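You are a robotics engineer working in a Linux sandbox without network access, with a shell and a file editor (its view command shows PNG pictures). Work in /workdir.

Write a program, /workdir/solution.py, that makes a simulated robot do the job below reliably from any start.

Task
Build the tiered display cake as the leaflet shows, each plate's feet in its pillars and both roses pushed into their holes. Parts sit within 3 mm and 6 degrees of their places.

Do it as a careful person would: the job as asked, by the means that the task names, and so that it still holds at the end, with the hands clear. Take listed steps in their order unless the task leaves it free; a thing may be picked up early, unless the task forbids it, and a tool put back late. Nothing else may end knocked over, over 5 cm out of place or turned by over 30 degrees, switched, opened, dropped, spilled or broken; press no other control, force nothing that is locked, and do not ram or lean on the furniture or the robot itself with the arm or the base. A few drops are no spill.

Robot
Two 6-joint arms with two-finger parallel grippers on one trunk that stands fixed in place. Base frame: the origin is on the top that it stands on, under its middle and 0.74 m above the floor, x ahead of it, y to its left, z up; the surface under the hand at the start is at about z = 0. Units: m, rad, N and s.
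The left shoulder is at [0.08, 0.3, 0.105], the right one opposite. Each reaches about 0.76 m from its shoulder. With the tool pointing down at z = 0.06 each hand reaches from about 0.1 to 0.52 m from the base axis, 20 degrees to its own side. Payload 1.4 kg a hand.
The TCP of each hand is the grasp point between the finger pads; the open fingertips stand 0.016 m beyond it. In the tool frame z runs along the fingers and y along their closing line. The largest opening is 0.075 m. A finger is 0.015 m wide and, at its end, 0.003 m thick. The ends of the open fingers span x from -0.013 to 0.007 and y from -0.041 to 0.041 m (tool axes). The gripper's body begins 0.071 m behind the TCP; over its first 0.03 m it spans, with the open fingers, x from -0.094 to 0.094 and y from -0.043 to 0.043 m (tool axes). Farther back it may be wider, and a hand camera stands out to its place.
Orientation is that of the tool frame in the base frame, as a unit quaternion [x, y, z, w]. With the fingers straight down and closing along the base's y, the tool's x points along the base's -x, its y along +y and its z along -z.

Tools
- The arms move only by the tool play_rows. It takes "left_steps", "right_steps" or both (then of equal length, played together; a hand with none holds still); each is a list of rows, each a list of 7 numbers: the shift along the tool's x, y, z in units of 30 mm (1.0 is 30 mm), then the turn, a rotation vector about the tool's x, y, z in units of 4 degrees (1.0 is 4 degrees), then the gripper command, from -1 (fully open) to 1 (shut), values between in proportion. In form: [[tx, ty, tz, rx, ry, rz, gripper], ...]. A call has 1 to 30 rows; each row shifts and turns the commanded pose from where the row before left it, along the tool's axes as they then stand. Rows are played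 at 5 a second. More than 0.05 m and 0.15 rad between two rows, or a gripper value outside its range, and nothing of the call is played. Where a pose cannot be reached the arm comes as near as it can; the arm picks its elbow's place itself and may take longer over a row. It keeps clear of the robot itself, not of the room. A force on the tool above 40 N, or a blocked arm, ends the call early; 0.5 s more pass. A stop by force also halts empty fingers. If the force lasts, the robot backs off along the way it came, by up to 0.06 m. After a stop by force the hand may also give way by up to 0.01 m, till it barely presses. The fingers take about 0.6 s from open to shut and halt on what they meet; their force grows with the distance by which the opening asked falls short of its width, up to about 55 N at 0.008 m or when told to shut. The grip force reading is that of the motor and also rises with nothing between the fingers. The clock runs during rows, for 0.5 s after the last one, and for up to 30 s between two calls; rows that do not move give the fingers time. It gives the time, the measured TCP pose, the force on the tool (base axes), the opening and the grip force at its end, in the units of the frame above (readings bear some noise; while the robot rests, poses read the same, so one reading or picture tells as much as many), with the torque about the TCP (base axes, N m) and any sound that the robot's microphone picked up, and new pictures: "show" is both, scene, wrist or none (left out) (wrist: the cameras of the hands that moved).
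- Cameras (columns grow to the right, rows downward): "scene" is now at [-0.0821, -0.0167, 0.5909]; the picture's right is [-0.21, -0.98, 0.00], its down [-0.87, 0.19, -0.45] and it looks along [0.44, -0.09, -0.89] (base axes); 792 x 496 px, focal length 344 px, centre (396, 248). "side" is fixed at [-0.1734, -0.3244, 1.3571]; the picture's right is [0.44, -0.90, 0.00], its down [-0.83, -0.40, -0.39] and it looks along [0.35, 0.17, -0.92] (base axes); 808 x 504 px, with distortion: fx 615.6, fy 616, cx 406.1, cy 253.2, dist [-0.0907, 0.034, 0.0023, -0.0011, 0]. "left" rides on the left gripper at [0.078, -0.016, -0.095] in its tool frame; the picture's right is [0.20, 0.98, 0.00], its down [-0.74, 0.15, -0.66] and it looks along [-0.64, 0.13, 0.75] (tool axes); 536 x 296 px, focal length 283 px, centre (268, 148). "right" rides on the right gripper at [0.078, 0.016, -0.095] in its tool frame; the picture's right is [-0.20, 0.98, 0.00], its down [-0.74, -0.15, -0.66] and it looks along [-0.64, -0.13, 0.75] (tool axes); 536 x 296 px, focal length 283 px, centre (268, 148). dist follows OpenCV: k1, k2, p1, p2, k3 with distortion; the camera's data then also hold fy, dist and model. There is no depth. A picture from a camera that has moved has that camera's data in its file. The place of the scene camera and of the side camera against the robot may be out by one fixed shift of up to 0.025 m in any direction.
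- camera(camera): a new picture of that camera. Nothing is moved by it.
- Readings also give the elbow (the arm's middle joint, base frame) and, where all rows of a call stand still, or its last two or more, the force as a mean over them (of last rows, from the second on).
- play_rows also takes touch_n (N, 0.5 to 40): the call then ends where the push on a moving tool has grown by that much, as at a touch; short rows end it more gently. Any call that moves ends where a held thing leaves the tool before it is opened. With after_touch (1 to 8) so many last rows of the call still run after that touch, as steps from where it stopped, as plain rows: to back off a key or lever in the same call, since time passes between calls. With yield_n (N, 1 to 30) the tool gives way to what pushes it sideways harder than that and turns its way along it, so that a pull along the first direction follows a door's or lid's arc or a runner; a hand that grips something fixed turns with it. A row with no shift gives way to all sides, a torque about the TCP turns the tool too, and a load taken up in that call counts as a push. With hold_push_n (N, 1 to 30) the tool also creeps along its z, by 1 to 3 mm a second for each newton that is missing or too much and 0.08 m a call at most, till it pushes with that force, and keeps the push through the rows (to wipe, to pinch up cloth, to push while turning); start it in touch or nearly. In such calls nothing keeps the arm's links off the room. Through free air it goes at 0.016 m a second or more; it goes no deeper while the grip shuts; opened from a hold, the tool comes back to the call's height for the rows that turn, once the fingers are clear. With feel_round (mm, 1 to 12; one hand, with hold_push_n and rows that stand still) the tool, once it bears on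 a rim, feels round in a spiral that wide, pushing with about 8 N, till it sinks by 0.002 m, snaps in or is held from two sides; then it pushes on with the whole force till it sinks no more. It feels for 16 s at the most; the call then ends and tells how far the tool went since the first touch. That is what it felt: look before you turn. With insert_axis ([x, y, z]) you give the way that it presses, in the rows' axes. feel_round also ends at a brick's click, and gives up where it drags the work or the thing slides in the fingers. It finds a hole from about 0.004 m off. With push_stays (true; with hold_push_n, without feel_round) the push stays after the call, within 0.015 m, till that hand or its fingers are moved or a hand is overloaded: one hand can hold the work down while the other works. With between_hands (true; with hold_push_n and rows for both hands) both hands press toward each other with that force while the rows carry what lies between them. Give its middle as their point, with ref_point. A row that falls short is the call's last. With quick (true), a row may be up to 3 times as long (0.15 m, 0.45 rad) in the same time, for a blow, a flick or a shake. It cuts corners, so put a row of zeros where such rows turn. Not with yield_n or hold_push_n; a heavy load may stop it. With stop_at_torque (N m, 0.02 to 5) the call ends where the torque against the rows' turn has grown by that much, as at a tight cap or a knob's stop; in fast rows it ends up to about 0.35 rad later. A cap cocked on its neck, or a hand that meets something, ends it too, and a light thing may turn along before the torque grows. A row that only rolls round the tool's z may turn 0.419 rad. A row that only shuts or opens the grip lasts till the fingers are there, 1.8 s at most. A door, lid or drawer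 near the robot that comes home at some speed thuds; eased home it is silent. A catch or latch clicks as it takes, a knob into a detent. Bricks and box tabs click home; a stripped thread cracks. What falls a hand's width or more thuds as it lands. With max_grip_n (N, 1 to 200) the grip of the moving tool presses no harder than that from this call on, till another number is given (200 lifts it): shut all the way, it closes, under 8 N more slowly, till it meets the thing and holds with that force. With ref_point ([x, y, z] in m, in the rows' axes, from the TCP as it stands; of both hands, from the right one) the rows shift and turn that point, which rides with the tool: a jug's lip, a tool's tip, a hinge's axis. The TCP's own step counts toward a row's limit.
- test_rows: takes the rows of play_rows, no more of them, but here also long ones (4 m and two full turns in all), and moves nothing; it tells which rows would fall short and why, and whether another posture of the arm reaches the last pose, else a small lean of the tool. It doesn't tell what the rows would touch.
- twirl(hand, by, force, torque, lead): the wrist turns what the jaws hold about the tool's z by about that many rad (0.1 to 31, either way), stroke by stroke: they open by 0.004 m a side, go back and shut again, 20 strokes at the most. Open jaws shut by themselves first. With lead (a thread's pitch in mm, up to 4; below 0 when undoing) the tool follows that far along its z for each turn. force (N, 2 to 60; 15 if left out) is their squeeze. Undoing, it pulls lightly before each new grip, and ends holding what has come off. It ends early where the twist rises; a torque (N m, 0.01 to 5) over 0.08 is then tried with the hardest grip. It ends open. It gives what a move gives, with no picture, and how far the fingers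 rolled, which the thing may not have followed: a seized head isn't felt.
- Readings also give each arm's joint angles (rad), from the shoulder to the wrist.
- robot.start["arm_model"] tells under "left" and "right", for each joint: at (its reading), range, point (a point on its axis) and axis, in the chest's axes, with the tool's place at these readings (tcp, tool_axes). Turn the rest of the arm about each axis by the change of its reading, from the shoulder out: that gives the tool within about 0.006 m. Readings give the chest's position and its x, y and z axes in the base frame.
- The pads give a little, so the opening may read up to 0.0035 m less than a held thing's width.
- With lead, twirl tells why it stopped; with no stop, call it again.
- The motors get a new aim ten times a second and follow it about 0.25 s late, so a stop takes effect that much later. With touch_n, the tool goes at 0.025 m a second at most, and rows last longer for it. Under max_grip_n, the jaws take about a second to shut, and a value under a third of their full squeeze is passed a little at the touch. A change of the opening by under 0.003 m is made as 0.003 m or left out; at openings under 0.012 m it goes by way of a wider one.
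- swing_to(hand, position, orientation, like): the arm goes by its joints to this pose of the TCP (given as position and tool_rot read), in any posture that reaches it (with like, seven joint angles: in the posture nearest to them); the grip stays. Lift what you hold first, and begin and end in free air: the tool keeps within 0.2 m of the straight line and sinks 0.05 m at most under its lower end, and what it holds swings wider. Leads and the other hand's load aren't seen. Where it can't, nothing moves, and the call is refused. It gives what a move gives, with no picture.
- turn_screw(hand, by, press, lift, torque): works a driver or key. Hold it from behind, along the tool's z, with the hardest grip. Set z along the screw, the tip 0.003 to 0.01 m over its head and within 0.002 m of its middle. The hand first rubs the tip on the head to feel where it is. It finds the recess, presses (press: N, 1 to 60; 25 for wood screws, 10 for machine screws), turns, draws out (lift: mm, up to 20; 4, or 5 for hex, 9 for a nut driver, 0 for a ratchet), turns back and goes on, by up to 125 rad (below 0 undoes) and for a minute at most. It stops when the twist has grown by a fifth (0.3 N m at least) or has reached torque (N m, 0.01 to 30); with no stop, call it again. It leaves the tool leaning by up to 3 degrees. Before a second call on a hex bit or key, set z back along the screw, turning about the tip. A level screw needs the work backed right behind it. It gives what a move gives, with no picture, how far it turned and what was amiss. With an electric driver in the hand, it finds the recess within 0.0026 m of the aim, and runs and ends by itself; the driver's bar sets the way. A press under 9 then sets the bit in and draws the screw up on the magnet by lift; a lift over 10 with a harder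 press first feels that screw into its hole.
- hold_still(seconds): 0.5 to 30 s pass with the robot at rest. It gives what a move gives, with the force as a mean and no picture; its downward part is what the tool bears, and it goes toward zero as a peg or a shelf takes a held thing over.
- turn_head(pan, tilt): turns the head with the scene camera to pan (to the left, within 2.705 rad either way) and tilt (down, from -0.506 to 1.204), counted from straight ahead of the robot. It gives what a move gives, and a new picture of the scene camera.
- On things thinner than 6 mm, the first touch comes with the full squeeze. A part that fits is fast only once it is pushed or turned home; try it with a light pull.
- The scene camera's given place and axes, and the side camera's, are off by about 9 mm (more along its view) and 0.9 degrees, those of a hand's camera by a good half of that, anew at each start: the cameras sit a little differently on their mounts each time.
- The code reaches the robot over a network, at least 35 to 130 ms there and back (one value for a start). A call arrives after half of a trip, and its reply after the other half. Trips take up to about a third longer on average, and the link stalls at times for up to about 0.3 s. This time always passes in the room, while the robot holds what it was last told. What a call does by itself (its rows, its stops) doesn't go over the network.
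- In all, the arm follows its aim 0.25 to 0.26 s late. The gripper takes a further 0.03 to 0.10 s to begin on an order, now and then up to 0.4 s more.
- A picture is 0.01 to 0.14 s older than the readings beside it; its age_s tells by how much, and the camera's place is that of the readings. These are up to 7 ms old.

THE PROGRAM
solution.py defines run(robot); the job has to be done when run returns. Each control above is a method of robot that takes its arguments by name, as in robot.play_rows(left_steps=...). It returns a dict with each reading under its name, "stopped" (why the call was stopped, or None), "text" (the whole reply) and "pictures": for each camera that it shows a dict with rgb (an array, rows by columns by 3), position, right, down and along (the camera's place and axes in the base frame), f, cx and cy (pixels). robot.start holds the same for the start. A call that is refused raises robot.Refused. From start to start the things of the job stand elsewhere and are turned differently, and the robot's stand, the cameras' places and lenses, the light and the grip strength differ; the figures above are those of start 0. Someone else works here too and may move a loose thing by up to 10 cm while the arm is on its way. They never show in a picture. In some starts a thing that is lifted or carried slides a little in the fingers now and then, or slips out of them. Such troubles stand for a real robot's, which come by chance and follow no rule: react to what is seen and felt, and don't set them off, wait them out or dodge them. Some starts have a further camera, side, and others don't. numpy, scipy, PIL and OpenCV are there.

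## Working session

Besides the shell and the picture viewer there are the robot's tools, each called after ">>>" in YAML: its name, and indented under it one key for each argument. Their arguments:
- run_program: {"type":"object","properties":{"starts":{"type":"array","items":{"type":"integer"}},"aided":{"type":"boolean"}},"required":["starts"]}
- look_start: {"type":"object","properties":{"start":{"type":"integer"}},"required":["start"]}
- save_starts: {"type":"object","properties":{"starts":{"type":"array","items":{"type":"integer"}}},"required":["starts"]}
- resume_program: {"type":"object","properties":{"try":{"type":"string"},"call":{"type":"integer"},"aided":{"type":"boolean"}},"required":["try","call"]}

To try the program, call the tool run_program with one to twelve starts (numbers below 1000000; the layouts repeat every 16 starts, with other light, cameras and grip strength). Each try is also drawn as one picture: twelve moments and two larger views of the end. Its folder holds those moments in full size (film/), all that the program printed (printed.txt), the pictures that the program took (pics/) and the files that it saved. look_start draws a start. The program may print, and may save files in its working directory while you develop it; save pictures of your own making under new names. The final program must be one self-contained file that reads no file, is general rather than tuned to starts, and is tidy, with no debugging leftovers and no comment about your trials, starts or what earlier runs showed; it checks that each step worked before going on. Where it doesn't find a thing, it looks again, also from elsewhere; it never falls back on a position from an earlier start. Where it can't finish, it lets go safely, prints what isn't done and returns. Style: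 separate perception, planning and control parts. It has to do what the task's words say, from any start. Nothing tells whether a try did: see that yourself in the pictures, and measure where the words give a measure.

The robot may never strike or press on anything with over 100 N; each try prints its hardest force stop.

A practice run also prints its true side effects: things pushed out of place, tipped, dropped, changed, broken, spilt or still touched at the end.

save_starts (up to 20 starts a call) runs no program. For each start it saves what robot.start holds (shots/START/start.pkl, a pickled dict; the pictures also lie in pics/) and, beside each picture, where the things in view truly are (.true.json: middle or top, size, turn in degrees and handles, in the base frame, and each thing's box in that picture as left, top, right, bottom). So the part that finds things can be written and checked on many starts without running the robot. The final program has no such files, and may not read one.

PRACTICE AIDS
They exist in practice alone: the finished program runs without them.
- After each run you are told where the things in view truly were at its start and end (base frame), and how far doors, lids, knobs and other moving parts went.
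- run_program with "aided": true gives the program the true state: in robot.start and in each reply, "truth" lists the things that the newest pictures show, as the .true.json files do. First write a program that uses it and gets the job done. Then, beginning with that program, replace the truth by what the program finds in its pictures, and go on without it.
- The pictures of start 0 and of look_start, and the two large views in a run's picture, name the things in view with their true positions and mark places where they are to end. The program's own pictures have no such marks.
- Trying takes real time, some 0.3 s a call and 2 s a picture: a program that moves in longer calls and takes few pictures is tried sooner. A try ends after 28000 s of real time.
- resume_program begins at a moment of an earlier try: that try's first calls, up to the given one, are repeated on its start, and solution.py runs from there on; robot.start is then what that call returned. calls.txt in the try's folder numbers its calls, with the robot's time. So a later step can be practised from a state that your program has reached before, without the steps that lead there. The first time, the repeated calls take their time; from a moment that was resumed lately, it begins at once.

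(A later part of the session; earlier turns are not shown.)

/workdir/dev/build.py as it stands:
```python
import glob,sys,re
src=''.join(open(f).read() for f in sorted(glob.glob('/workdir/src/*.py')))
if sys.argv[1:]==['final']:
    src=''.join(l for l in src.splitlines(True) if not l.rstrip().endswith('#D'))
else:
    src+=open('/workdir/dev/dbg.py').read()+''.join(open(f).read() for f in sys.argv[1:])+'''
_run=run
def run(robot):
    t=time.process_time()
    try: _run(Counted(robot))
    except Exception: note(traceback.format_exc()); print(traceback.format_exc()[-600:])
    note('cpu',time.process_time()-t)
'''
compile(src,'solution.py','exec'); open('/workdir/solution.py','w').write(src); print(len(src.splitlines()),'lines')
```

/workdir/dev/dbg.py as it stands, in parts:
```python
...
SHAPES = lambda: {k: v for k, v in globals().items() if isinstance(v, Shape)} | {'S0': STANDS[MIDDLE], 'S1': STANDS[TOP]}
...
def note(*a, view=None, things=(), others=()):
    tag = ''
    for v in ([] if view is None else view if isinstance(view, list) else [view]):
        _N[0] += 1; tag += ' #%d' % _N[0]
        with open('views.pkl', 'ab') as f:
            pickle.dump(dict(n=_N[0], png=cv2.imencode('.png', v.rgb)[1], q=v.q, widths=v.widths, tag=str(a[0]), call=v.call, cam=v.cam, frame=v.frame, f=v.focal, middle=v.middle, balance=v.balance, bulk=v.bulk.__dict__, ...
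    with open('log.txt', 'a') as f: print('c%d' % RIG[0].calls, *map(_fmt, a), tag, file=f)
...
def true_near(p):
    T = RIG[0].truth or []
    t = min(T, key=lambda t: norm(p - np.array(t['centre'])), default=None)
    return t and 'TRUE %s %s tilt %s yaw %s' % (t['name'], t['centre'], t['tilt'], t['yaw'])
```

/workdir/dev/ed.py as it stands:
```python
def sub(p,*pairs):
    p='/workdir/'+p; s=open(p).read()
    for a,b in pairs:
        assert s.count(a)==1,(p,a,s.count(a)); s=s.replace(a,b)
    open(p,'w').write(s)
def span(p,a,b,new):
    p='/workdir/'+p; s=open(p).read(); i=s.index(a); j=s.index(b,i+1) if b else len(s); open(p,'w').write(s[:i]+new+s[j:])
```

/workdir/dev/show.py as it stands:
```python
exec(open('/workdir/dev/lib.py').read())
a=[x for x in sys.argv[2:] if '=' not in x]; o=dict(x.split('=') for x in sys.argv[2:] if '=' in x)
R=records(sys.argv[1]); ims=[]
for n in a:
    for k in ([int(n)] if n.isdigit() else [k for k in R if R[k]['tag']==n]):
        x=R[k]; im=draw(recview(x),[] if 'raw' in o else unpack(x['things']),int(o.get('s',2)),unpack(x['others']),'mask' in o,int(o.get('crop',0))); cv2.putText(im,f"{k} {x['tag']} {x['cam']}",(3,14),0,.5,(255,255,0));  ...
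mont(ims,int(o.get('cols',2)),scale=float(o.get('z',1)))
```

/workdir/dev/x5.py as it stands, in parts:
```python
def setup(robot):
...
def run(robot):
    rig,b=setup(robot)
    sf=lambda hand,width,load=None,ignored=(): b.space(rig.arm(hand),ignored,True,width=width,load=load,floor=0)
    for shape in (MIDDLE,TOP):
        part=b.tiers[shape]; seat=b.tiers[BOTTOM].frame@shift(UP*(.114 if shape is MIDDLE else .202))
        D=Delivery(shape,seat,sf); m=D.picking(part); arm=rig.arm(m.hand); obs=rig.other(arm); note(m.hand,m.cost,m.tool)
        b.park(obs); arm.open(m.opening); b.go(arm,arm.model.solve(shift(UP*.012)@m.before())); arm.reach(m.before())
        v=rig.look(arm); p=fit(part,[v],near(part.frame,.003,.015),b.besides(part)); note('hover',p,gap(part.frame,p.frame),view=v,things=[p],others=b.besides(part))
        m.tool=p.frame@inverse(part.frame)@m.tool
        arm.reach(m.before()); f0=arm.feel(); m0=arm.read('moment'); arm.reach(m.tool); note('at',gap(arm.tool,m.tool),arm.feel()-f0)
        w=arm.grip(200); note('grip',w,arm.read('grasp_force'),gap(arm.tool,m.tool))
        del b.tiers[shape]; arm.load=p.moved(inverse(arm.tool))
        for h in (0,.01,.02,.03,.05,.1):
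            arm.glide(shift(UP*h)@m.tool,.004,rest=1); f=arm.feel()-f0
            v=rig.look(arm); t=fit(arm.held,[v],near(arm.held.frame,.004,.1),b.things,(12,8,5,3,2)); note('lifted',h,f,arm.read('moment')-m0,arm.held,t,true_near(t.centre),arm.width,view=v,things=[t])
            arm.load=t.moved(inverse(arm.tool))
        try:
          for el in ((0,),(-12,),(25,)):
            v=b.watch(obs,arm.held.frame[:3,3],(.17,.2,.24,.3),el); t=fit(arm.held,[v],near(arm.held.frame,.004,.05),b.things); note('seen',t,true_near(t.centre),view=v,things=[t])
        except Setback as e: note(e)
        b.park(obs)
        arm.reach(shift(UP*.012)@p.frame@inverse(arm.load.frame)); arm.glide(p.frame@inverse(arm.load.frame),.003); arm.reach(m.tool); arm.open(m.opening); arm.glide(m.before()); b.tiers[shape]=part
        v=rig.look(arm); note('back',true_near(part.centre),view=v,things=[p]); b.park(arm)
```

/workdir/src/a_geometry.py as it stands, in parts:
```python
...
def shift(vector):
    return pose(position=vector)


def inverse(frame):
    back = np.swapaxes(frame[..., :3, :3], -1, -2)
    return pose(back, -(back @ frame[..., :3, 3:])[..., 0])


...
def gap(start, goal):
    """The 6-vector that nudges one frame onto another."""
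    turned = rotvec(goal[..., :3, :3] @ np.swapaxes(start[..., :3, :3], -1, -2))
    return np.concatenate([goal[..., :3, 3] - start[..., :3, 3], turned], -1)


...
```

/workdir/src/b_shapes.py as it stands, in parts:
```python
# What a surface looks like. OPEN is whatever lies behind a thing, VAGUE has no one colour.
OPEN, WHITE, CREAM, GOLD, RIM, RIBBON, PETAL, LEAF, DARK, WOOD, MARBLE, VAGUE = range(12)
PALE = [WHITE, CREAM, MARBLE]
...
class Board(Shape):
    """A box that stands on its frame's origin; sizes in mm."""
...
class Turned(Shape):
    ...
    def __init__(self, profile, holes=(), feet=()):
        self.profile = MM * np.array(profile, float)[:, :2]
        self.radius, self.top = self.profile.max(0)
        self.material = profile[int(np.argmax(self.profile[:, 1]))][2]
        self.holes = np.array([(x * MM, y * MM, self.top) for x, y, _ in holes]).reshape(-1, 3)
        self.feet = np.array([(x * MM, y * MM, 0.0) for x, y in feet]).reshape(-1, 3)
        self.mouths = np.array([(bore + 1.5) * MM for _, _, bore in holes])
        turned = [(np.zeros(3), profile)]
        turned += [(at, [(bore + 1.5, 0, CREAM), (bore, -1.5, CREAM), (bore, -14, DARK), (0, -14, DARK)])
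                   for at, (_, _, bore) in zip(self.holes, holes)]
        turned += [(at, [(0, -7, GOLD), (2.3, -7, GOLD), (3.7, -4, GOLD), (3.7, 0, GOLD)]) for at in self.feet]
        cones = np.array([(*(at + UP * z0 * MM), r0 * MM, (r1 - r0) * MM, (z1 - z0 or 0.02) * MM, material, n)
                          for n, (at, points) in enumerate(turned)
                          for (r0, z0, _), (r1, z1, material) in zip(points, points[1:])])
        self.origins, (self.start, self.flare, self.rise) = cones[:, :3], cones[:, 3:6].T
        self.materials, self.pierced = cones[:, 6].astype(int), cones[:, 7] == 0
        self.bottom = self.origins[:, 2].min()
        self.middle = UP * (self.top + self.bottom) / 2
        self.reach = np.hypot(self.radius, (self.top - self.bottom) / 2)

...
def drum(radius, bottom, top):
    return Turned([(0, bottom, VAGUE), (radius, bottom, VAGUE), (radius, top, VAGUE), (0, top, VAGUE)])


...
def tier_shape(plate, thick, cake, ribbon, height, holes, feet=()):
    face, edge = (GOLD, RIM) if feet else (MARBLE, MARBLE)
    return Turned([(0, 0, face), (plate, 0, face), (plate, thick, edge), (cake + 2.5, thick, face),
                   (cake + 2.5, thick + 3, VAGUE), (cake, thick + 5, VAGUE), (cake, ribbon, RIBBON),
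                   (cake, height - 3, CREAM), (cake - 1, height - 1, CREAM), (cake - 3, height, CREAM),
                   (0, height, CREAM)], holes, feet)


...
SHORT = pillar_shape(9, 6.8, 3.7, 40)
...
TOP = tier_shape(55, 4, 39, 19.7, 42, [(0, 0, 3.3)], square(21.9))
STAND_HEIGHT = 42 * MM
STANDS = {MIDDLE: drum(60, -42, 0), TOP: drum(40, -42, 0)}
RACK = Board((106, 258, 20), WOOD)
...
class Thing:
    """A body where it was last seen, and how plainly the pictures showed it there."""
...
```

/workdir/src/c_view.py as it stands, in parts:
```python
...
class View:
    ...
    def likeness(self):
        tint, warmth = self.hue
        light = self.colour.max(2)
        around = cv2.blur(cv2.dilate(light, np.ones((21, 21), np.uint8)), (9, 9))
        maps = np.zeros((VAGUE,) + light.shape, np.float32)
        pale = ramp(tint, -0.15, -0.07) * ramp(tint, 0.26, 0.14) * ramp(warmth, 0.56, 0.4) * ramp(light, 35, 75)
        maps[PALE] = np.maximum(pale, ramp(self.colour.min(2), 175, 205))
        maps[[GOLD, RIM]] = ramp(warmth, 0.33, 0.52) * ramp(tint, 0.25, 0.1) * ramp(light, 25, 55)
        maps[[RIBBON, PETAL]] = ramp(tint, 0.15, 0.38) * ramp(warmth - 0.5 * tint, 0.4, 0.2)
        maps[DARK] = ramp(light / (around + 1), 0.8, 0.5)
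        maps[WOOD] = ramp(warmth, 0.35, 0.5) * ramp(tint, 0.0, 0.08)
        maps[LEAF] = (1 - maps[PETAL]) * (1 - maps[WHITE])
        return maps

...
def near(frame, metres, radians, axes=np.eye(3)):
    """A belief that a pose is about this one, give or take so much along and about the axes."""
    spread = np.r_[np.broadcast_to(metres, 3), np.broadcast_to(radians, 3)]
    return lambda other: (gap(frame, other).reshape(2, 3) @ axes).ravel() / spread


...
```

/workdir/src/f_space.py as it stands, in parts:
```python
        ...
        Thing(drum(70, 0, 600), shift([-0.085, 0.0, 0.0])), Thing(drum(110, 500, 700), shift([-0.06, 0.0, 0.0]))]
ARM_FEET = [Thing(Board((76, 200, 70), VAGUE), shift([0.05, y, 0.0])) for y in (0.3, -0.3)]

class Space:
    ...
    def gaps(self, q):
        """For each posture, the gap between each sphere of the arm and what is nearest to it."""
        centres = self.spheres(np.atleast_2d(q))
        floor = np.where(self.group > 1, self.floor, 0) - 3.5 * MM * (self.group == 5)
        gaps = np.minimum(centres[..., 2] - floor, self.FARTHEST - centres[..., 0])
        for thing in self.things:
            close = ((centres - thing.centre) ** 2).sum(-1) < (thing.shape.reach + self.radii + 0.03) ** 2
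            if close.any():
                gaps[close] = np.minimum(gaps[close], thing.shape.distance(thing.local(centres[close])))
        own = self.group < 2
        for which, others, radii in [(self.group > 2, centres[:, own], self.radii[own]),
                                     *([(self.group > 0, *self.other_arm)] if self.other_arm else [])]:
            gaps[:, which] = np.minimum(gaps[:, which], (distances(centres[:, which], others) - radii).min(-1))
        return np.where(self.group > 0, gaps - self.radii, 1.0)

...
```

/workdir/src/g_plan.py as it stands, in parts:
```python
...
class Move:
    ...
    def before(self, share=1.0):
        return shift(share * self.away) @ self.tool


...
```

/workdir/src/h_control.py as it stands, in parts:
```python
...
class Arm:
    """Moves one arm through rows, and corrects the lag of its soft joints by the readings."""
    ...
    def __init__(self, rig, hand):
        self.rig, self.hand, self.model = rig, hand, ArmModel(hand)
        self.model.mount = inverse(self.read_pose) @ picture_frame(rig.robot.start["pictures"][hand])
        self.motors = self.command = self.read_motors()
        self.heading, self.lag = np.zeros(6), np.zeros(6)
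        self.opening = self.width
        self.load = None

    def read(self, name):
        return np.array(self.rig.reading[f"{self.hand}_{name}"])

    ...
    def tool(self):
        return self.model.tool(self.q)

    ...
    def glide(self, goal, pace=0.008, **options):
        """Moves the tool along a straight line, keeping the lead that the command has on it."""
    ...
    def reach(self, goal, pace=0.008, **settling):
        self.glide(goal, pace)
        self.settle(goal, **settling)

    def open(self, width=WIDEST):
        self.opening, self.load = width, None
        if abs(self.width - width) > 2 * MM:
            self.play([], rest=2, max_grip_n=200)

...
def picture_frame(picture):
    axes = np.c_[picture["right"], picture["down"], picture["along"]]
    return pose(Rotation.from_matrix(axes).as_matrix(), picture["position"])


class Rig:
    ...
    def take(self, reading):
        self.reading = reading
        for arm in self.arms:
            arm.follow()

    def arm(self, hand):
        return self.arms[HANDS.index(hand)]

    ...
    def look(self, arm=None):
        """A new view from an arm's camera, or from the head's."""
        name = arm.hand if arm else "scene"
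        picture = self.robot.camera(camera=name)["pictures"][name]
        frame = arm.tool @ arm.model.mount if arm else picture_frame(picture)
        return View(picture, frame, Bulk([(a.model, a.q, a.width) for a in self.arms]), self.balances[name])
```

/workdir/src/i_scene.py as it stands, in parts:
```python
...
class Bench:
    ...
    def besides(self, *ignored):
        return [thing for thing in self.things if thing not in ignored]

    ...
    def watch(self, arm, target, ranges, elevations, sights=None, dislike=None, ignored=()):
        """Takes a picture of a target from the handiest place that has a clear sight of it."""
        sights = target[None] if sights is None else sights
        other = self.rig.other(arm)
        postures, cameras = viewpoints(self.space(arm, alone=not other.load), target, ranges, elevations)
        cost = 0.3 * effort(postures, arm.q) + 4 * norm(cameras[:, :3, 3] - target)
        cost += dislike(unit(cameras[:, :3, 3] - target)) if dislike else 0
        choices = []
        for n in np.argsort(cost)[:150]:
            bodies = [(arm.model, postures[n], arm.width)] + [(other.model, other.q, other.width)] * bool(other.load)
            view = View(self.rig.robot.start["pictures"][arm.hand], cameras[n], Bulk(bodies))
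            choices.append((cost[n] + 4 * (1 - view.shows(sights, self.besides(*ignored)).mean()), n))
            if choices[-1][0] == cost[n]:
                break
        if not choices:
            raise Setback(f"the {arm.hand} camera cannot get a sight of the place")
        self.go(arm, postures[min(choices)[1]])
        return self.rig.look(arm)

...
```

```bash
cd /workdir && cut -c1-330 runs/012_start10/log.txt | tail -n +18
```

```text
c42 cal right 0.9584 0.8776 0.6452  #18
c44 cal right 0.8568 0.7426 0.6378  #19
c47 cal right 0.9032 0.8647 0.6394  #20
c49 tier < [ 0.2916 -0.3025  0.0625] tilt 0.0 az -150 s 0.73>  #21
c49 tier < [ 0.4555 -0.3097  0.0604] tilt 0.0 az -115 s 0.69>  #22
c51 cal right 0.7516 0.7258 0.6274  #23
c54 cal right 0.7366 0.7167 0.6255  #24
c56 cal right 0.7386 0.7568 0.6378  #25
c58 cal right 0.7114 0.6744 0.6266  #26
c60 cal right 0.8369 0.7007 0.6315  #27
c62 cal right 0.6494 0.6385 0.636  #28
c62 calibrated [-0.9318 -0.1605 -0.0187  0.2584 -0.8964 -0.5957 -0.5966  0.3542 -0.2619 -1.4394  1.0102 -0.0413 -0.3428  0.7136  0.2427 -0.3548 -0.0465  0.1973 -0.3023 -1.1562 -0.9461  0.6509  0.3331 -0.3567  0.1718 -0.8273 -0.1959
 -0.1943  0.0809 -0.2629  0.1498 -0.8608  0.2807 -0.8658  1.3006  0.4638  0.4213 -0.1031 -0.5013  0.4214 -0.1429 -0.3597  1.0159 -0.657  -0.2076  0.005   0.     -0.0988  0.0324  0.0097 -0.0154] [<bottom tier [ 0.3152 -0.0535  0.032 ] tilt 0.0 az 0 s 0.81> <middle tier [ 0.2917 -0.3025  0.0625] tilt 0.0 az 0 s 0.73> <top tier [ 0
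c64 stock [<red rose [0.1894 0.1677 0.0127] tilt 53.7 az -115 s 0.92> <pink rose [0.4391 0.1698 0.0121] tilt 54.0 az -122 s 0.93> <tall pillar [0.4082 0.3756 0.0314] tilt 0.2 az 86 s 0.69> <tall pillar [0.1096 0.0602 0.031 ] tilt 0.5 az 25 s 0.69> <tall pillar [0.2541 0.0779 0.0108] tilt 89.6 az -142 s 0.61> <short pillar [0.164
c64 left 3.924 [[ 0.9966 -0.0043 -0.0825  0.218 ]
 [-0.0827 -0.0522 -0.9952 -0.2964]
 [ 0.      0.9986 -0.0523  0.044 ]
 [ 0.      0.      0.      1.    ]] 
c74 hover <middle tier [ 0.2896 -0.3044  0.0621] tilt 0.2 az -74 s 0.31> [-0.0021 -0.0018 -0.0004  0.003   0.0008  0.    ]  #30
c77 !! play_rows None [left hand out of reach, approached as far as the arm can: row 1 (row 1: the arm would meet the robot's body; short by 0.004 m and 0.017 rad)] 
c78 Traceback (most recent call last):
  File "solution.py", line 1550, in run
    try: _run(Counted(robot))
         ~~~~^^^^^^^^^^^^^^^^
  File "solution.py", line 1532, in run
    arm.reach(m.before()); f0=arm.feel(); m0=arm.read('moment'); arm.reach(m.tool); note('at',gap(arm.tool,m.tool),arm.feel()-f0)
    ~~~~~~~~~^^^^^^^^^^^^
  File "solution.py", line 1288, in reach
    self.settle(goal, **settling)
    ~~~~~~~~~~~^^^^^^^^^^^^^^^^^^
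  File "solution.py", line 1284, in settle
    self.play([self.aim + change - self.heading * self.FRICTION * (change * self.heading < 0)], rest=1)
    ~~~~~~~~~^^^^^^^^^^^^^^^^^^^^^^^^^^^^^^^^^^^^^^^^^^^^^^^^^^^^^^^^^^^^^^^^^^^^^^^^^^^^^^^^^^^^^^^^^^
  File "solution.py", line 1253, in play
    raise Setback(f"the {self.hand} arm was stopped: {stopped}")
<run_path>.Setback: the left arm was stopped: out of reach
 
c78 cpu 45.13 
```

```bash
cd /workdir && python3 dev/show.py 012_start10 30 s=3 cols=1 mask=1
```

```text
(no output)
```

View /tmp/z.png

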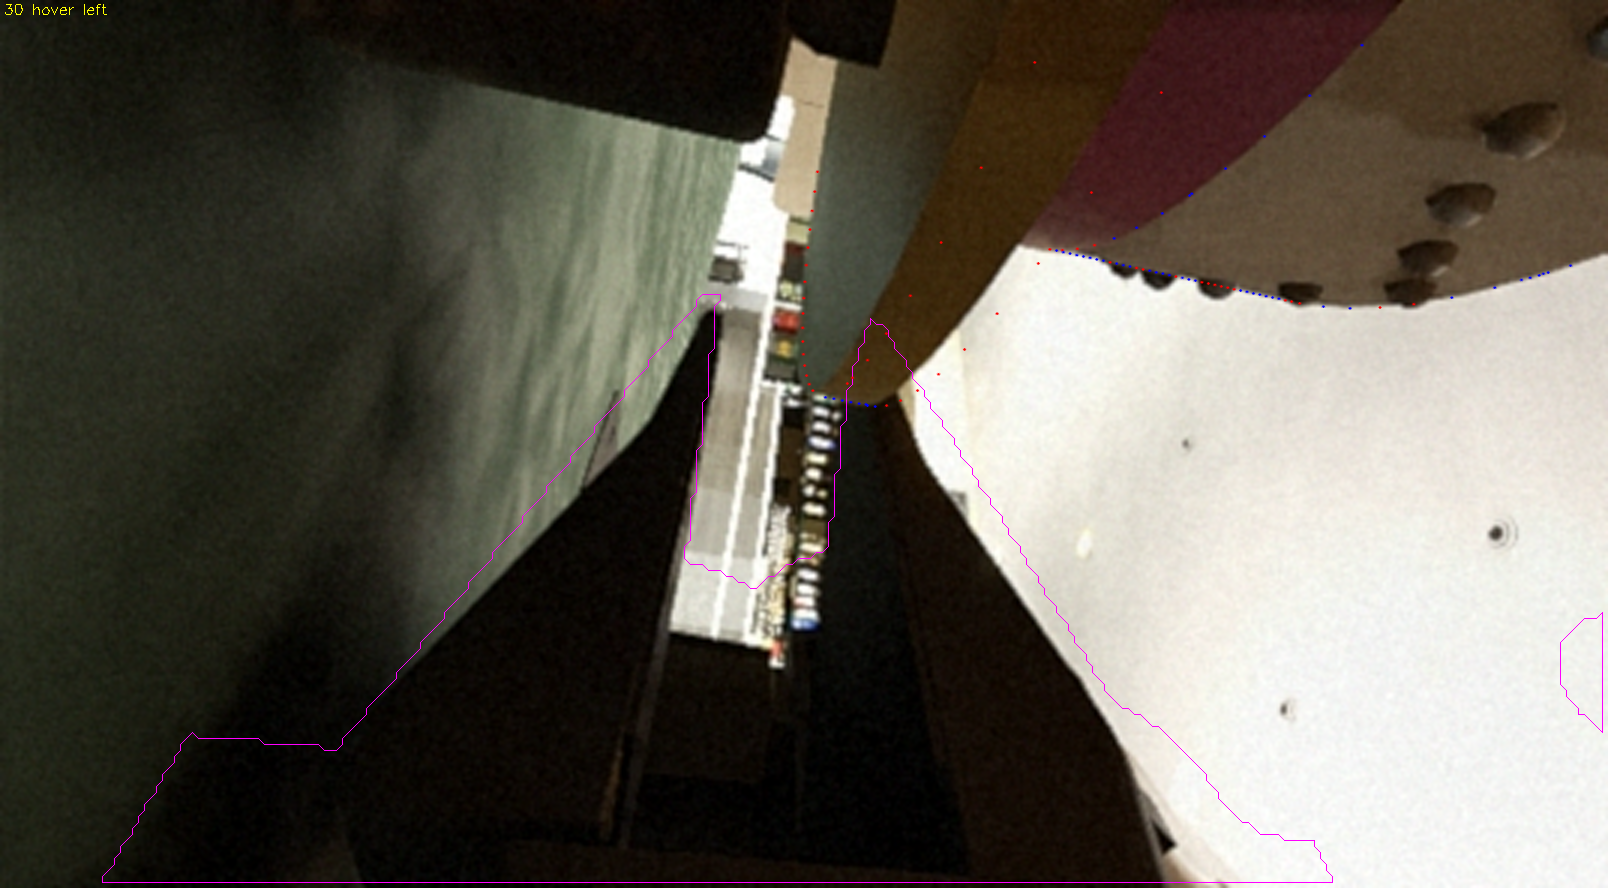

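View /workdir/runs/012_start10/film.png

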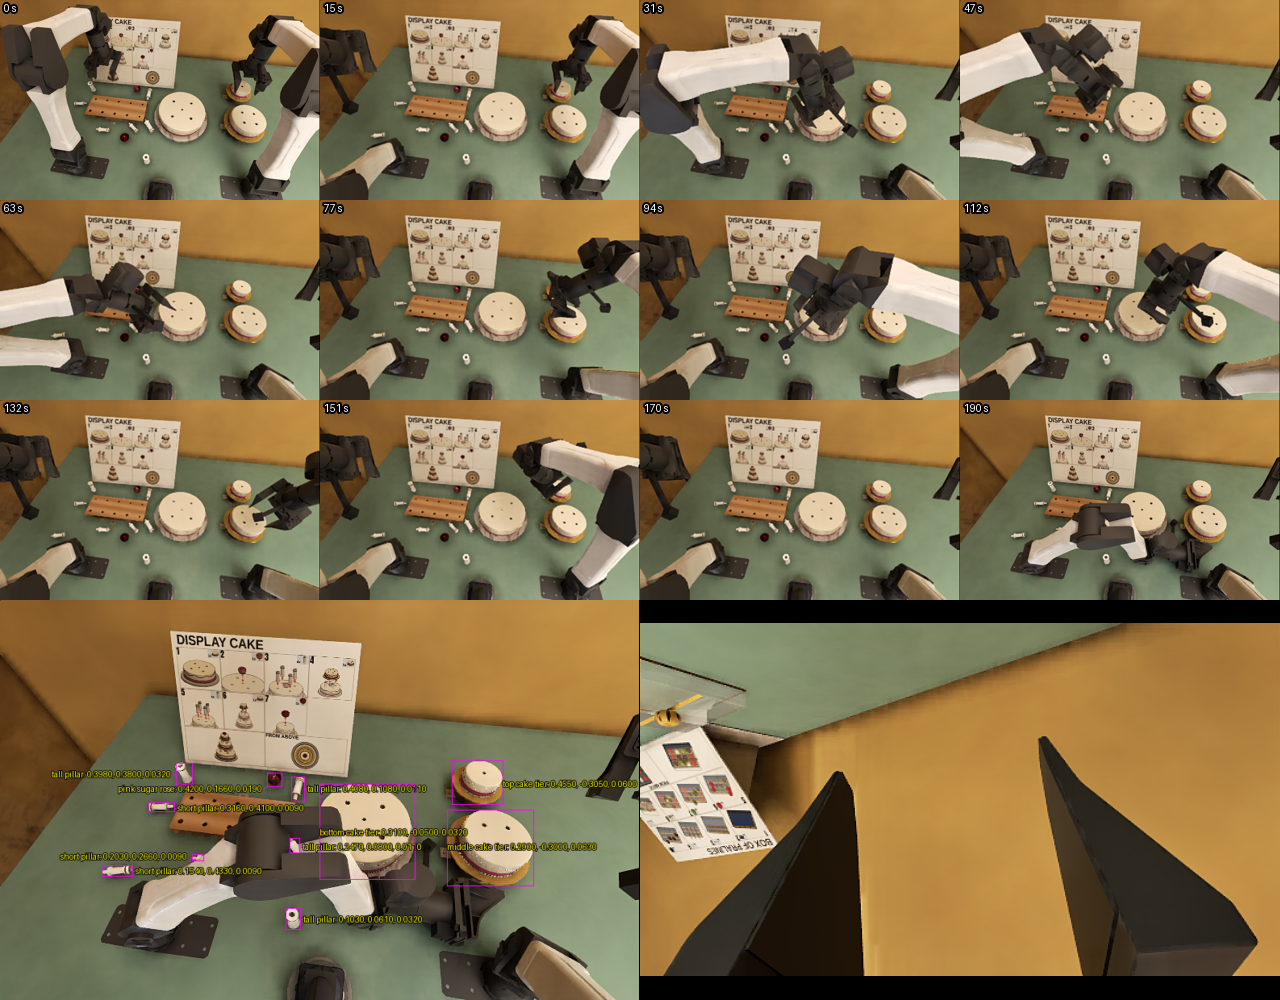

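```bash
cd /workdir && python3 - <<'E'
exec(open('dev/ed.py').read())
sub('src/f_space.py',("Board((76, 200, 70), VAGUE)","Board((100, 220, 80), VAGUE)"))
sub('src/b_shapes.py',("drum(60, -42, 0), TOP: drum(40, -42, 0)","drum(60, -42, -7), TOP: drum(40, -42, -7)"),("[(0, 0, face), (plate, 0, face),","[(0, 0, SHADE), (plate, 0, SHADE),"),
("MARBLE, VAGUE = range(12)","MARBLE, SHADE, VAGUE = range(13)"),("[(0, -7, GOLD), (2.3, -7, GOLD), (3.7, -4, GOLD), (3.7, 0, GOLD)]","[(0, -7, DARK), (2.3, -7, DARK), (3.7, -4, DARK), (3.7, 0, DARK)]"))
sub('src/c_view.py',("        return maps","        maps[SHADE] = 0.7\n        return maps"))
sub('dev/x5.py',("near(part.frame,.003,.015),b.besides(part))","near(part.frame,.003,.01),b.besides(part),(24,16,10,6,3))"),("(12,8,5,3,2)","(30,20,12,8,5,3)"))
E
python3 dev/build.py dev/x5.py
```

```text
1553 lines
```

>>> run_program:
  starts: [10]
  aided: true

```text
start 10: the program ran to its end; ended at 14 s after 5 calls; force stops 0; side effects: none; picture: runs/013_start10/film.png
truly, at the start (base frame, m): middle cake tier middle [0.29, -0.3, 0.063], turned -90.0 degrees; top cake tier middle [0.455, -0.305, 0.06], turned -90.0 degrees; tall pillar middle [0.103, 0.061, 0.032], turned -42.0 degrees; short pillar middle [0.154, 0.433, 0.009], turned 15.0 degrees; tall pillar middle [0.408, 0.108, 0.011], turned -92.0 degrees; short pillar middle [0.203, 0.266, 0.009], turned 4.0 degrees; tall pillar middle [0.247, 0.08, 0.011], turned 126.0 degrees; short pillar middle [0.231, 0.144, 0.009], turned -39.0 degrees; tall pillar middle [0.398, 0.38, 0.032], turned -130.0 degrees; short pillar middle [0.316, 0.41, 0.009], turned -170.0 degrees; pink sugar rose middle [0.42, 0.166, 0.019], turned 85.0 degrees;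 red sugar rose middle [0.175, 0.161, 0.019], turned 126.0 degrees; leaflet middle [0.561, 0.204, 0.133], turned -89.0 degrees; bottom cake tier middle [0.31, -0.05, 0.032], turned -90.0 degrees
truly, at the end (base frame, m): middle cake tier middle [0.29, -0.3, 0.063], turned -90.0 degrees; top cake tier middle [0.455, -0.305, 0.06], turned -90.0 degrees; tall pillar middle [0.103, 0.061, 0.032], turned -42.0 degrees; short pillar middle [0.154, 0.433, 0.009], turned 15.0 degrees; tall pillar middle [0.408, 0.108, 0.011], turned -92.0 degrees; short pillar middle [0.203, 0.266, 0.009], turned 4.0 degrees; tall pillar middle [0.247, 0.08, 0.011], turned 126.0 degrees; short pillar middle [0.231, 0.144, 0.009], turned -39.0 degrees; tall pillar middle [0.398, 0.38, 0.032], turned -130.0 degrees; short pillar middle [0.316, 0.41, 0.009], turned -170.0 degrees; pink sugar rose middle [0.42, 0.166, 0.019], turned 85.0 degrees; red sugar rose middle [0.175, 0.161, 0.019], turned 126.0 degrees; bottom cake tier middle [0.31, -0.05, 0.032], turned -90.0 degrees; leaflet middle [0.561, 0.204, 0.133], turned -89.0 degrees
.py", line 944, in varied
    chosen = [postures[np.argmin(effort(postures, start))]]
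                       ~~~~~~~~~^^^^^^^^^^^^^^^^^^^^^^^^^
    return _wrapfunc(a, 'argmin', axis=axis, out=out, **kwds)
    return bound(*args, **kwds)
ValueError: attempt to get argmin of an empty sequence
```

```bash
cd /workdir && cut -c1-330 runs/013_start10/log.txt | tail -n +32
```

```text
(no output)
```

```bash
cd /workdir && python3 - <<'E'
exec(open('dev/ed.py').read())
sub('src/f_space.py',("< (thing.shape.reach + self.radii + 0.03) ** 2\n","< (thing.shape.reach + self.radii + 0.03) ** 2\n            close &= self.group > (thing in ARM_FEET)\n"))
E
python3 dev/build.py dev/x5.py
```

```text
1554 lines
```

>>> run_program:
  starts: [10]
  aided: true

```text
start 10: the program ran to its end; ended at 204 s after 86 calls; force stops 0; side effects: none; picture: runs/014_start10/film.png
truly, at the start (base frame, m): middle cake tier middle [0.29, -0.3, 0.063], turned -90.0 degrees; top cake tier middle [0.455, -0.305, 0.06], turned -90.0 degrees; tall pillar middle [0.103, 0.061, 0.032], turned -42.0 degrees; short pillar middle [0.154, 0.433, 0.009], turned 15.0 degrees; tall pillar middle [0.408, 0.108, 0.011], turned -92.0 degrees; short pillar middle [0.203, 0.266, 0.009], turned 4.0 degrees; tall pillar middle [0.247, 0.08, 0.011], turned 126.0 degrees; short pillar middle [0.231, 0.144, 0.009], turned -39.0 degrees; tall pillar middle [0.398, 0.38, 0.032], turned -130.0 degrees; short pillar middle [0.316, 0.41, 0.009], turned -170.0 degrees; pink sugar rose middle [0.42, 0.166, 0.019], turned 85.0 degrees; red sugar rose middle [0.175, 0.161, 0.019], turned 126.0 degrees; leaflet middle [0.561, 0.204, 0.133], turned -89.0 degrees; bottom cake tier middle [0.31, -0.05, 0.032], turned -90.0 degrees
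truly, at the end (base frame, m): middle cake tier middle [0.295, -0.3, 0.063], turned -89.0 degrees; top cake tier middle [0.455, -0.305, 0.06], turned -90.0 degrees; tall pillar middle [0.103, 0.061, 0.032], turned -42.0 degrees; short pillar middle [0.154, 0.433, 0.009], turned 15.0 degrees; tall pillar middle [0.408, 0.108, 0.011], turned -92.0 degrees; short pillar middle [0.203, 0.266, 0.009], turned 4.0 degrees; tall pillar middle [0.247, 0.08, 0.011], turned 126.0 degrees; short pillar middle [0.231, 0.144, 0.009], turned -39.0 degrees; tall pillar middle [0.398, 0.38, 0.032], turned -130.0 degrees; short pillar middle [0.316, 0.41, 0.009], turned -170.0 degrees; pink sugar rose middle [0.42, 0.166, 0.019], turned 85.0 degrees; red sugar rose middle [0.175, 0.161, 0.019], turned 126.0 degrees; bottom cake tier middle [0.31, -0.05, 0.032], turned -90.0 degrees
"solution.py", line 1290, in reach
    self.settle(goal, **settling)
    ~~~~~~~~~~~^^^^^^^^^^^^^^^^^^
  File "solution.py", line 1286, in settle
    self.play([self.aim + change - self.heading * self.FRICTION * (change * self.heading < 0)], rest=1)
    ~~~~~~~~~^^^^^^^^^^^^^^^^^^^^^^^^^^^^^^^^^^^^^^^^^^^^^^^^^^^^^^^^^^^^^^^^^^^^^^^^^^^^^^^^^^^^^^^^^^
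  File "solution.py", line 1255, in play
    raise Setback(f"the {self.hand} arm was stopped: {stopped}")
<run_path>.Setback: the left arm was stopped: stopped in row 3 (left hand): the arm was blocked; the commanded pose is now the measured one
```

```bash
cd /workdir && cut -c1-330 runs/014_start10/log.txt | tail -n +32
```

```text
c66 left 5.252 [[ 0.9937 -0.0059 -0.112   0.2184]
 [-0.1122 -0.052  -0.9923 -0.2939]
 [ 0.      0.9986 -0.0523  0.044 ]
 [ 0.      0.      0.      1.    ]] 
c76 hover <middle tier [ 0.2907 -0.3042  0.0621] tilt 0.8 az 97 s 0.35> [-0.0012 -0.0022 -0.0004 -0.0135 -0.0018 -0.0255]  #30
c85 !! play_rows stopped in row 3 (left hand): the arm was blocked; the commanded pose is now the measured one [] 
c86 Traceback (most recent call last):
  File "solution.py", line 1552, in run
    try: _run(Counted(robot))
         ~~~~^^^^^^^^^^^^^^^^
  File "solution.py", line 1534, in run
    arm.reach(m.before()); f0=arm.feel(); m0=arm.read('moment'); arm.reach(m.tool); note('at',gap(arm.tool,m.tool),arm.feel()-f0)
                                                                 ~~~~~~~~~^^^^^^^^
  File "solution.py", line 1290, in reach
    self.settle(goal, **settling)
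    ~~~~~~~~~~~^^^^^^^^^^^^^^^^^^
  File "solution.py", line 1286, in settle
    self.play([self.aim + change - self.heading * self.FRICTION * (change * self.heading < 0)], rest=1)
    ~~~~~~~~~^^^^^^^^^^^^^^^^^^^^^^^^^^^^^^^^^^^^^^^^^^^^^^^^^^^^^^^^^^^^^^^^^^^^^^^^^^^^^^^^^^^^^^^^^^
  File "solution.py", line 1255, in play
    raise Setback(f"the {self.hand} arm was stopped: {stopped}")
<run_path>.Setback: the left arm was stopped: stopped in row 3 (left hand): the arm was blocked; the commanded pose is now the measured one
 
c86 cpu 44.47 
```

```bash
cd /workdir && ls runs/014_start10/film; cp runs/014_start10/film/$(ls runs/014_start10/film | tail -1) /tmp/z.png
```

```text
00_0s.png
01_11s.png
02_34s.png
03_46s.png
04_59s.png
05_76s.png
06_102s.png
07_119s.png
08_134s.png
09_152s.png
10_188s.png
11_204s.png
```

View /tmp/z.png

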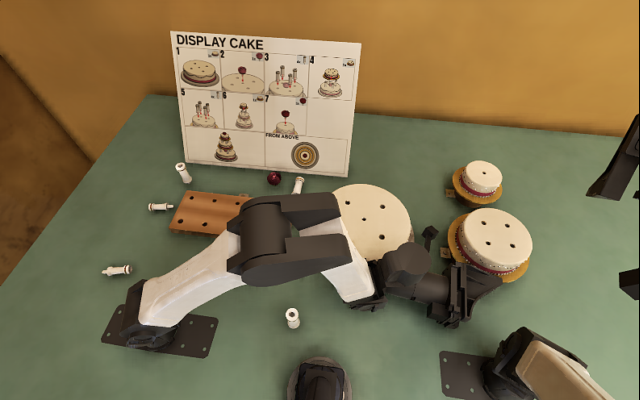

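```bash
cd /workdir && cat >> dev/dbg.py <<'E'
_play = Arm.play
def play(self, corners, *a, **k):
    try: _play(self, corners, *a, **k)
    finally:
        with open('trace.txt', 'a') as f: print('c%d' % RIG[0].calls, self.hand, traceback.extract_stack(limit=2)[0].name, (self.tool[:3, 3] * 1e3).round(1), 'lead', (gap(self.tool, self.model.tool(self.aim)) * ([1e3] * 3 + [57.3] * 3)).round(1), 'q', np.degrees(self.q).round(0), np.degrees(self.aim - self.q).round(1), 'F', self.read('wrist_force'), 'w', self.width, file=f)
Arm.play = play
class _P(pickle.Pickler):
    def persistent_id(s, o):
        if isinstance(o, Shape): return next((k for k, v in SHAPES().items() if v is o), None)
        if isinstance(o, Counted): return '*robot'
        if isinstance(o, View): return '*none' if not any(o is t[0] for t in s.tips.values()) else None
        if isinstance(o, type) and globals().get(o.__name__) is o: return o.__name__
class _U(pickle.Unpickler):
    def persistent_load(s, k): return RIG[0] if k == '*robot' else None if k == '*none' else SHAPES().get(k) or globals()[k]
def checkpoint(bench, *more):
    for v, _, _ in bench.calibration.tips.values():
        for k in ('colour', 'hue', 'contrast', 'likeness', 'rgb', 'truth'): v.__dict__.pop(k, None)
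    with open('state_%04d.pkl' % RIG[0].calls, 'wb') as f: p = _P(f); p.tips = bench.calibration.tips; p.dump((RIG[0].calls, bench, *more))
    note('checkpoint', *more)
def restore():
    if 'STATE' not in globals(): return None
    import io, base64
    RIG[0].calls, bench, *more = _U(io.BytesIO(base64.b64decode(STATE))).load(); bench.rig.take(RIG[0].start)
    return bench
E
python3 - <<'E'
exec(open('/workdir/dev/ed.py').read())
sub('dev/build.py',("''.join(open(f).read() for f in sys.argv[1:])","''.join(open(f).read() if f.endswith('.py') else '\\nSTATE=%r\\n'%__import__('base64').b64encode(open(f,'rb').read()) for f in sys.argv[1:])"))
sub('src/h_control.py',("        self.model.mount = inverse(self.read_pose) @ picture_frame(rig.robot.start[\"pictures\"][hand])\n","        self.first_picture = rig.robot.start[\"pictures\"][hand]\n        self.model.mount = inverse(self.read_pose) @ picture_frame(self.first_picture)\n"))
sub('src/i_scene.py',('self.rig.robot.start["pictures"][arm.hand]','arm.first_picture'))
sub('dev/dbg.py',("        if isinstance(o, Counted)","        if isinstance(o, np.ndarray) and o.shape == (296, 536, 3): return '*pic'\n        if isinstance(o, Counted)"),("None if k == '*none'","np.zeros((296, 536, 3), 'uint8') if k == '*pic' else None if k == '*none'"))
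sub('dev/x5.py',("    rig,b=setup(robot)\n","    b=restore()\n    if not b: b=setup(robot)[1]; checkpoint(b)\n    rig=b.rig\n"),
("arm.reach(m.tool); note('at'","""b.furniture['x']=Thing(drum(1,0,1),shift([0,0,0])); arm.load=Thing(SHORT,shift([0,0,-.03])); v=b.watch(obs,m.tool[:3,3],(.15,.2,.25),(10,20,30,45),dislike=lambda d:4*d[:,2]); arm.load=None; note('obs',view=v,things=[p])
        for k in (.7,.4,.2,0): arm.glide(m.before(k),rest=1); note('obs',k,gap(arm.tool,m.before(k)),view=rig.look(obs),things=[p]); note('own',true_near(p.centre),view=rig.look(arm),things=[p])
        note('at'"""))
E
python3 -c "
import pickle;print([pickle.load(open(f'/workdir/shots/{s}/start.pkl','rb'))['pictures']['left']['rgb'].shape for s in range(16)])"
python3 dev/build.py dev/x5.py
```

```text
[(296, 536, 3), (296, 536, 3), (296, 536, 3), (296, 536, 3), (296, 536, 3), (296, 536, 3), (296, 536, 3), (296, 536, 3), (296, 536, 3), (296, 536, 3), (296, 536, 3), (296, 536, 3), (296, 536, 3), (296, 536, 3), (296, 536, 3), (296, 536, 3)]
1584 lines
```

>>> run_program:
  starts: [10]
  aided: true

```text
start 10: the program ran to its end; ended at 193 s after 80 calls; force stops 0; side effects: none; picture: runs/015_start10/film.png
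truly, at the start (base frame, m): middle cake tier middle [0.29, -0.3, 0.063], turned -90.0 degrees; top cake tier middle [0.455, -0.305, 0.06], turned -90.0 degrees; tall pillar middle [0.103, 0.061, 0.032], turned -42.0 degrees; short pillar middle [0.154, 0.433, 0.009], turned 15.0 degrees; tall pillar middle [0.408, 0.108, 0.011], turned -92.0 degrees; short pillar middle [0.203, 0.266, 0.009], turned 4.0 degrees; tall pillar middle [0.247, 0.08, 0.011], turned 126.0 degrees; short pillar middle [0.231, 0.144, 0.009], turned -39.0 degrees; tall pillar middle [0.398, 0.38, 0.032], turned -130.0 degrees; short pillar middle [0.316, 0.41, 0.009], turned -170.0 degrees; pink sugar rose middle [0.42, 0.166, 0.019], turned 85.0 degrees; red sugar rose middle [0.175, 0.161, 0.019], turned 126.0 degrees; leaflet middle [0.561, 0.204, 0.133], turned -89.0 degrees; bottom cake tier middle [0.31, -0.05, 0.032], turned -90.0 degrees
truly, at the end (base frame, m): middle cake tier middle [0.29, -0.3, 0.063], turned -90.0 degrees; top cake tier middle [0.455, -0.305, 0.06], turned -90.0 degrees; tall pillar middle [0.103, 0.061, 0.032], turned -42.0 degrees; short pillar middle [0.154, 0.433, 0.009], turned 15.0 degrees; tall pillar middle [0.408, 0.108, 0.011], turned -92.0 degrees; short pillar middle [0.203, 0.266, 0.009], turned 4.0 degrees; tall pillar middle [0.247, 0.08, 0.011], turned 126.0 degrees; short pillar middle [0.231, 0.144, 0.009], turned -39.0 degrees; tall pillar middle [0.398, 0.38, 0.032], turned -130.0 degrees; short pillar middle [0.316, 0.41, 0.009], turned -170.0 degrees; pink sugar rose middle [0.42, 0.166, 0.019], turned 85.0 degrees; red sugar rose middle [0.175, 0.161, 0.019], turned 126.0 degrees; bottom cake tier middle [0.31, -0.05, 0.032],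 turned -90.0 degrees
ps[close] = np.minimum(gaps[close], thing.shape.distance(thing.local(centres[close])))
                                          ~~~~~~~~~~~~~~~~~~~~^^^^^^^^^^^^^^^^^^^^^^^^^^^^^
  File "solution.py", line 343, in distance
    return box_distance(beyond).min(-1)
           ~~~~~~~~~~~~~~~~~~~~~~~~^^^^
    return umr_minimum(a, axis, None, out, keepdims, initial, where)
ValueError: zero-size array to reduction operation minimum which has no identity
```

```bash
cd /workdir && cut -c1-330 runs/015_start10/log.txt | tail -n +32; tail -n +37 runs/015_start10/trace.txt | head -40
```

```text
c66 checkpoint 
c66 left 5.616 [[ 0.9933 -0.0061 -0.1158  0.2185]
 [-0.116  -0.052  -0.9919 -0.2938]
 [ 0.      0.9986 -0.0523  0.044 ]
 [ 0.      0.      0.      1.    ]] 
c76 hover <middle tier [ 0.2928 -0.3027  0.0612] tilt 0.7 az 90 s 0.36> [ 0.0008 -0.0005 -0.0013 -0.0125 -0.     -0.0216]  #30
c80 Traceback (most recent call last):
  File "solution.py", line 1582, in run
    try: _run(Counted(robot))
         ~~~~^^^^^^^^^^^^^^^^
  File "solution.py", line 1562, in run
    arm.reach(m.before()); f0=arm.feel(); m0=arm.read('moment'); b.furniture['x']=Thing(drum(1,0,1),shift([0,0,0])); arm.load=Thing(SHORT,shift([0,0,-.03])); v=b.watch(obs,m.tool[:3,3],(.15,.2,.25),(10,20,30,45),dislike=lambda d:4*d[:,2]); arm.load=None; note('obs',view=v,things=[p])
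                                                                                                                                                                ~~~~~~~^^^^^^^^^^^^^^^^^^^^^^^^^^^^^^^^^^^^^^^^^^^^^^^^^^^^^^^^^^^^^^^^^^^^^^^
  File "solution.py", line 1441, in watch
    postures, cameras = viewpoints(self.space(arm, alone=not other.load), target, ranges, elevations)
                        ~~~~~~~~~~^^^^^^^^^^^^^^^^^^^^^^^^^^^^^^^^^^^^^^^^^^^^^^^^^^^^^^^^^^^^^^^^^^^
  File "solution.py", line 939, in viewpoints
    good = (space.room(q, margin) > 1) & (space.model.slack(q) > 0.08)
            ~~~~~~~~~~^^^^^^^^^^^
  File "solution.py", line 886, in room
    room[some] = (self.gaps(q[some]) / wanted).min(1)
                  ~~~~~~~~~^^^^^^^^^
  File "solution.py", line 867, in gaps
    gaps[close] = np.minimum(gaps[close], thing.shape.distance(thing.local(centres[close])))
                                          ~~~~~~~~~~~~~~~~~~~~^^^^^^^^^^^^^^^^^^^^^^^^^^^^^
  File "solution.py", line 343, in distance
    return box_distance(beyond).min(-1)
           ~~~~~~~~~~~~~~~~~~~~~~~~^^^^
    return umr_minimum(a, axis, None, out, keepdims, initial, where)
ValueError: zero-size array to reduction operation minimum which has no identity
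 
c80 cpu 39.47 
c73 left settle [ 190.5 -290.6   44.9] lead [ 4.  -1.9 14.2 -1.8 -0.7  0.5] q [-74.  51. 110. -68. -22.  91.] [ 0.3 -0.9 -0.5 -0.5  0.3  0.2] F [ 0.1 -0.7 -1.2] w 0.0206
c74 left settle [ 191.1 -290.7   45.7] lead [ 3.6 -1.5  9.3 -1.5 -0.2  0.4] q [-74.  51. 110. -69. -22.  90.] [ 0.3 -0.3 -0.5 -0.8  0.2 -0.2] F [-0.2  0.7  0.8] w 0.0206
c75 left settle [ 190.3 -290.9   44.5] lead [ 2.5 -1.3  7.1 -0.9 -0.4  0.1] q [-74.  51. 110. -69. -22.  90.] [ 0.3 -0.4 -0.4 -0.1 -0.2  0.2] F [-1.6  1.3  0.7] w 0.0206
c77 left glide [ 191.3 -289.8   42. ] lead [ 2.9 -1.   7.6 -1.  -0.6  0. ] q [-74.  52. 110. -70. -24.  90.] [ 0.3 -0.4 -0.3 -0.2 -0.3  0.4] F [-0.2  1.   1.5] w 0.0206
c78 left settle [ 191.6 -290.    42.6] lead [ 2.9 -0.8 12.3 -1.5 -0.7 -0.1] q [-74.  52. 110. -70. -23.  90.] [ 0.4 -0.9 -0.2 -0.4 -0.4  0.3] F [-0.6 -0.1 -1. ] w 0.0206
c79 left settle [ 191.7 -289.8   42.8] lead [ 2.9 -0.5 11.8 -1.4 -0.3  0.1] q [-74.  52. 110. -70. -24.  90.] [ 0.3 -0.9 -0.1 -0.5 -0.1 -0.1] F [ 0.3 -0.4  0.1] w 0.0206
c80 left feel [ 191.7 -289.8   42.7] lead [ 2.9 -0.5 11.9 -1.4 -0.3  0.1] q [-74.  52. 110. -70. -24.  90.] [ 0.3 -0.9 -0.1 -0.5 -0.1 -0.1] F [ 0.  -1.5 -0.2] w 0.0206
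```

```bash
cd /workdir && sed -i "s/b.furniture\['x'\]=Thing(drum(1,0,1),shift(\[0,0,0\])); //" dev/x5.py && python3 dev/build.py dev/x5.py runs/015_start10/state_0066.pkl
```

```text
1586 lines
```

>>> resume_program:
  try: "015_start10"
  call: 66
  aided: true

```text
start 10: the program ran to its end; ended at 227 s after 53 calls; force stops 0; side effects: cake base is still touched; cake middle is still touched; picture: runs/016_start10/film.png
truly, at the start (base frame, m): middle cake tier middle [0.29, -0.3, 0.063], turned -90.0 degrees; top cake tier middle [0.455, -0.305, 0.06], turned -90.0 degrees; tall pillar middle [0.103, 0.061, 0.032], turned -42.0 degrees; short pillar middle [0.154, 0.433, 0.009], turned 15.0 degrees; tall pillar middle [0.408, 0.108, 0.011], turned -92.0 degrees; short pillar middle [0.203, 0.266, 0.009], turned 4.0 degrees; tall pillar middle [0.247, 0.08, 0.011], turned 126.0 degrees; short pillar middle [0.231, 0.144, 0.009], turned -39.0 degrees; tall pillar middle [0.398, 0.38, 0.032], turned -130.0 degrees; short pillar middle [0.316, 0.41, 0.009], turned -170.0 degrees; pink sugar rose middle [0.42, 0.166, 0.019], turned 85.0 degrees; red sugar rose middle [0.175, 0.161, 0.019], turned 126.0 degrees; leaflet middle [0.561, 0.204, 0.133], turned -89.0 degrees; bottom cake tier middle [0.31, -0.05, 0.032], turned -90.0 degrees
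truly, at the end (base frame, m): middle cake tier middle [0.273, -0.308, 0.115], turned -105.0 degrees; top cake tier middle [0.455, -0.305, 0.06], turned -90.0 degrees; tall pillar middle [0.103, 0.061, 0.032], turned -42.0 degrees; short pillar middle [0.154, 0.433, 0.009], turned 15.0 degrees; tall pillar middle [0.408, 0.108, 0.011], turned -92.0 degrees; short pillar middle [0.203, 0.266, 0.009], turned 4.0 degrees; tall pillar middle [0.247, 0.08, 0.011], turned 126.0 degrees; short pillar middle [0.231, 0.144, 0.009], turned -39.0 degrees; tall pillar middle [0.398, 0.38, 0.032], turned -130.0 degrees; short pillar middle [0.316, 0.41, 0.009], turned -170.0 degrees; pink sugar rose middle [0.42, 0.166, 0.019], turned 85.0 degrees; red sugar rose middle [0.175, 0.161, 0.019], turned 126.0 degrees; bottom cake tier middle [0.311, -0.05, 0.032], turned -90.0 degrees
e(goal, pace)
    ~~~~~~~~~~^^^^^^^^^^^^
  File "solution.py", line 1277, in glide
    self.play(q + self.aim - self.q, 1.2 * pace, **options)
    ~~~~~~~~~^^^^^^^^^^^^^^^^^^^^^^^^^^^^^^^^^^^^^^^^^^^^^^
  File "solution.py", line 1518, in play
    try: _play(self, corners, *a, **k)
         ~~~~~^^^^^^^^^^^^^^^^^^^^^^^^
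  File "solution.py", line 1256, in play
    raise Setback(f"the {self.hand} arm was stopped: {stopped}")
<run_path>.Setback: the left arm was stopped: stopped in row 11 (left hand): the arm was blocked (forearm on something outside); the commanded pose is now the measured one
```

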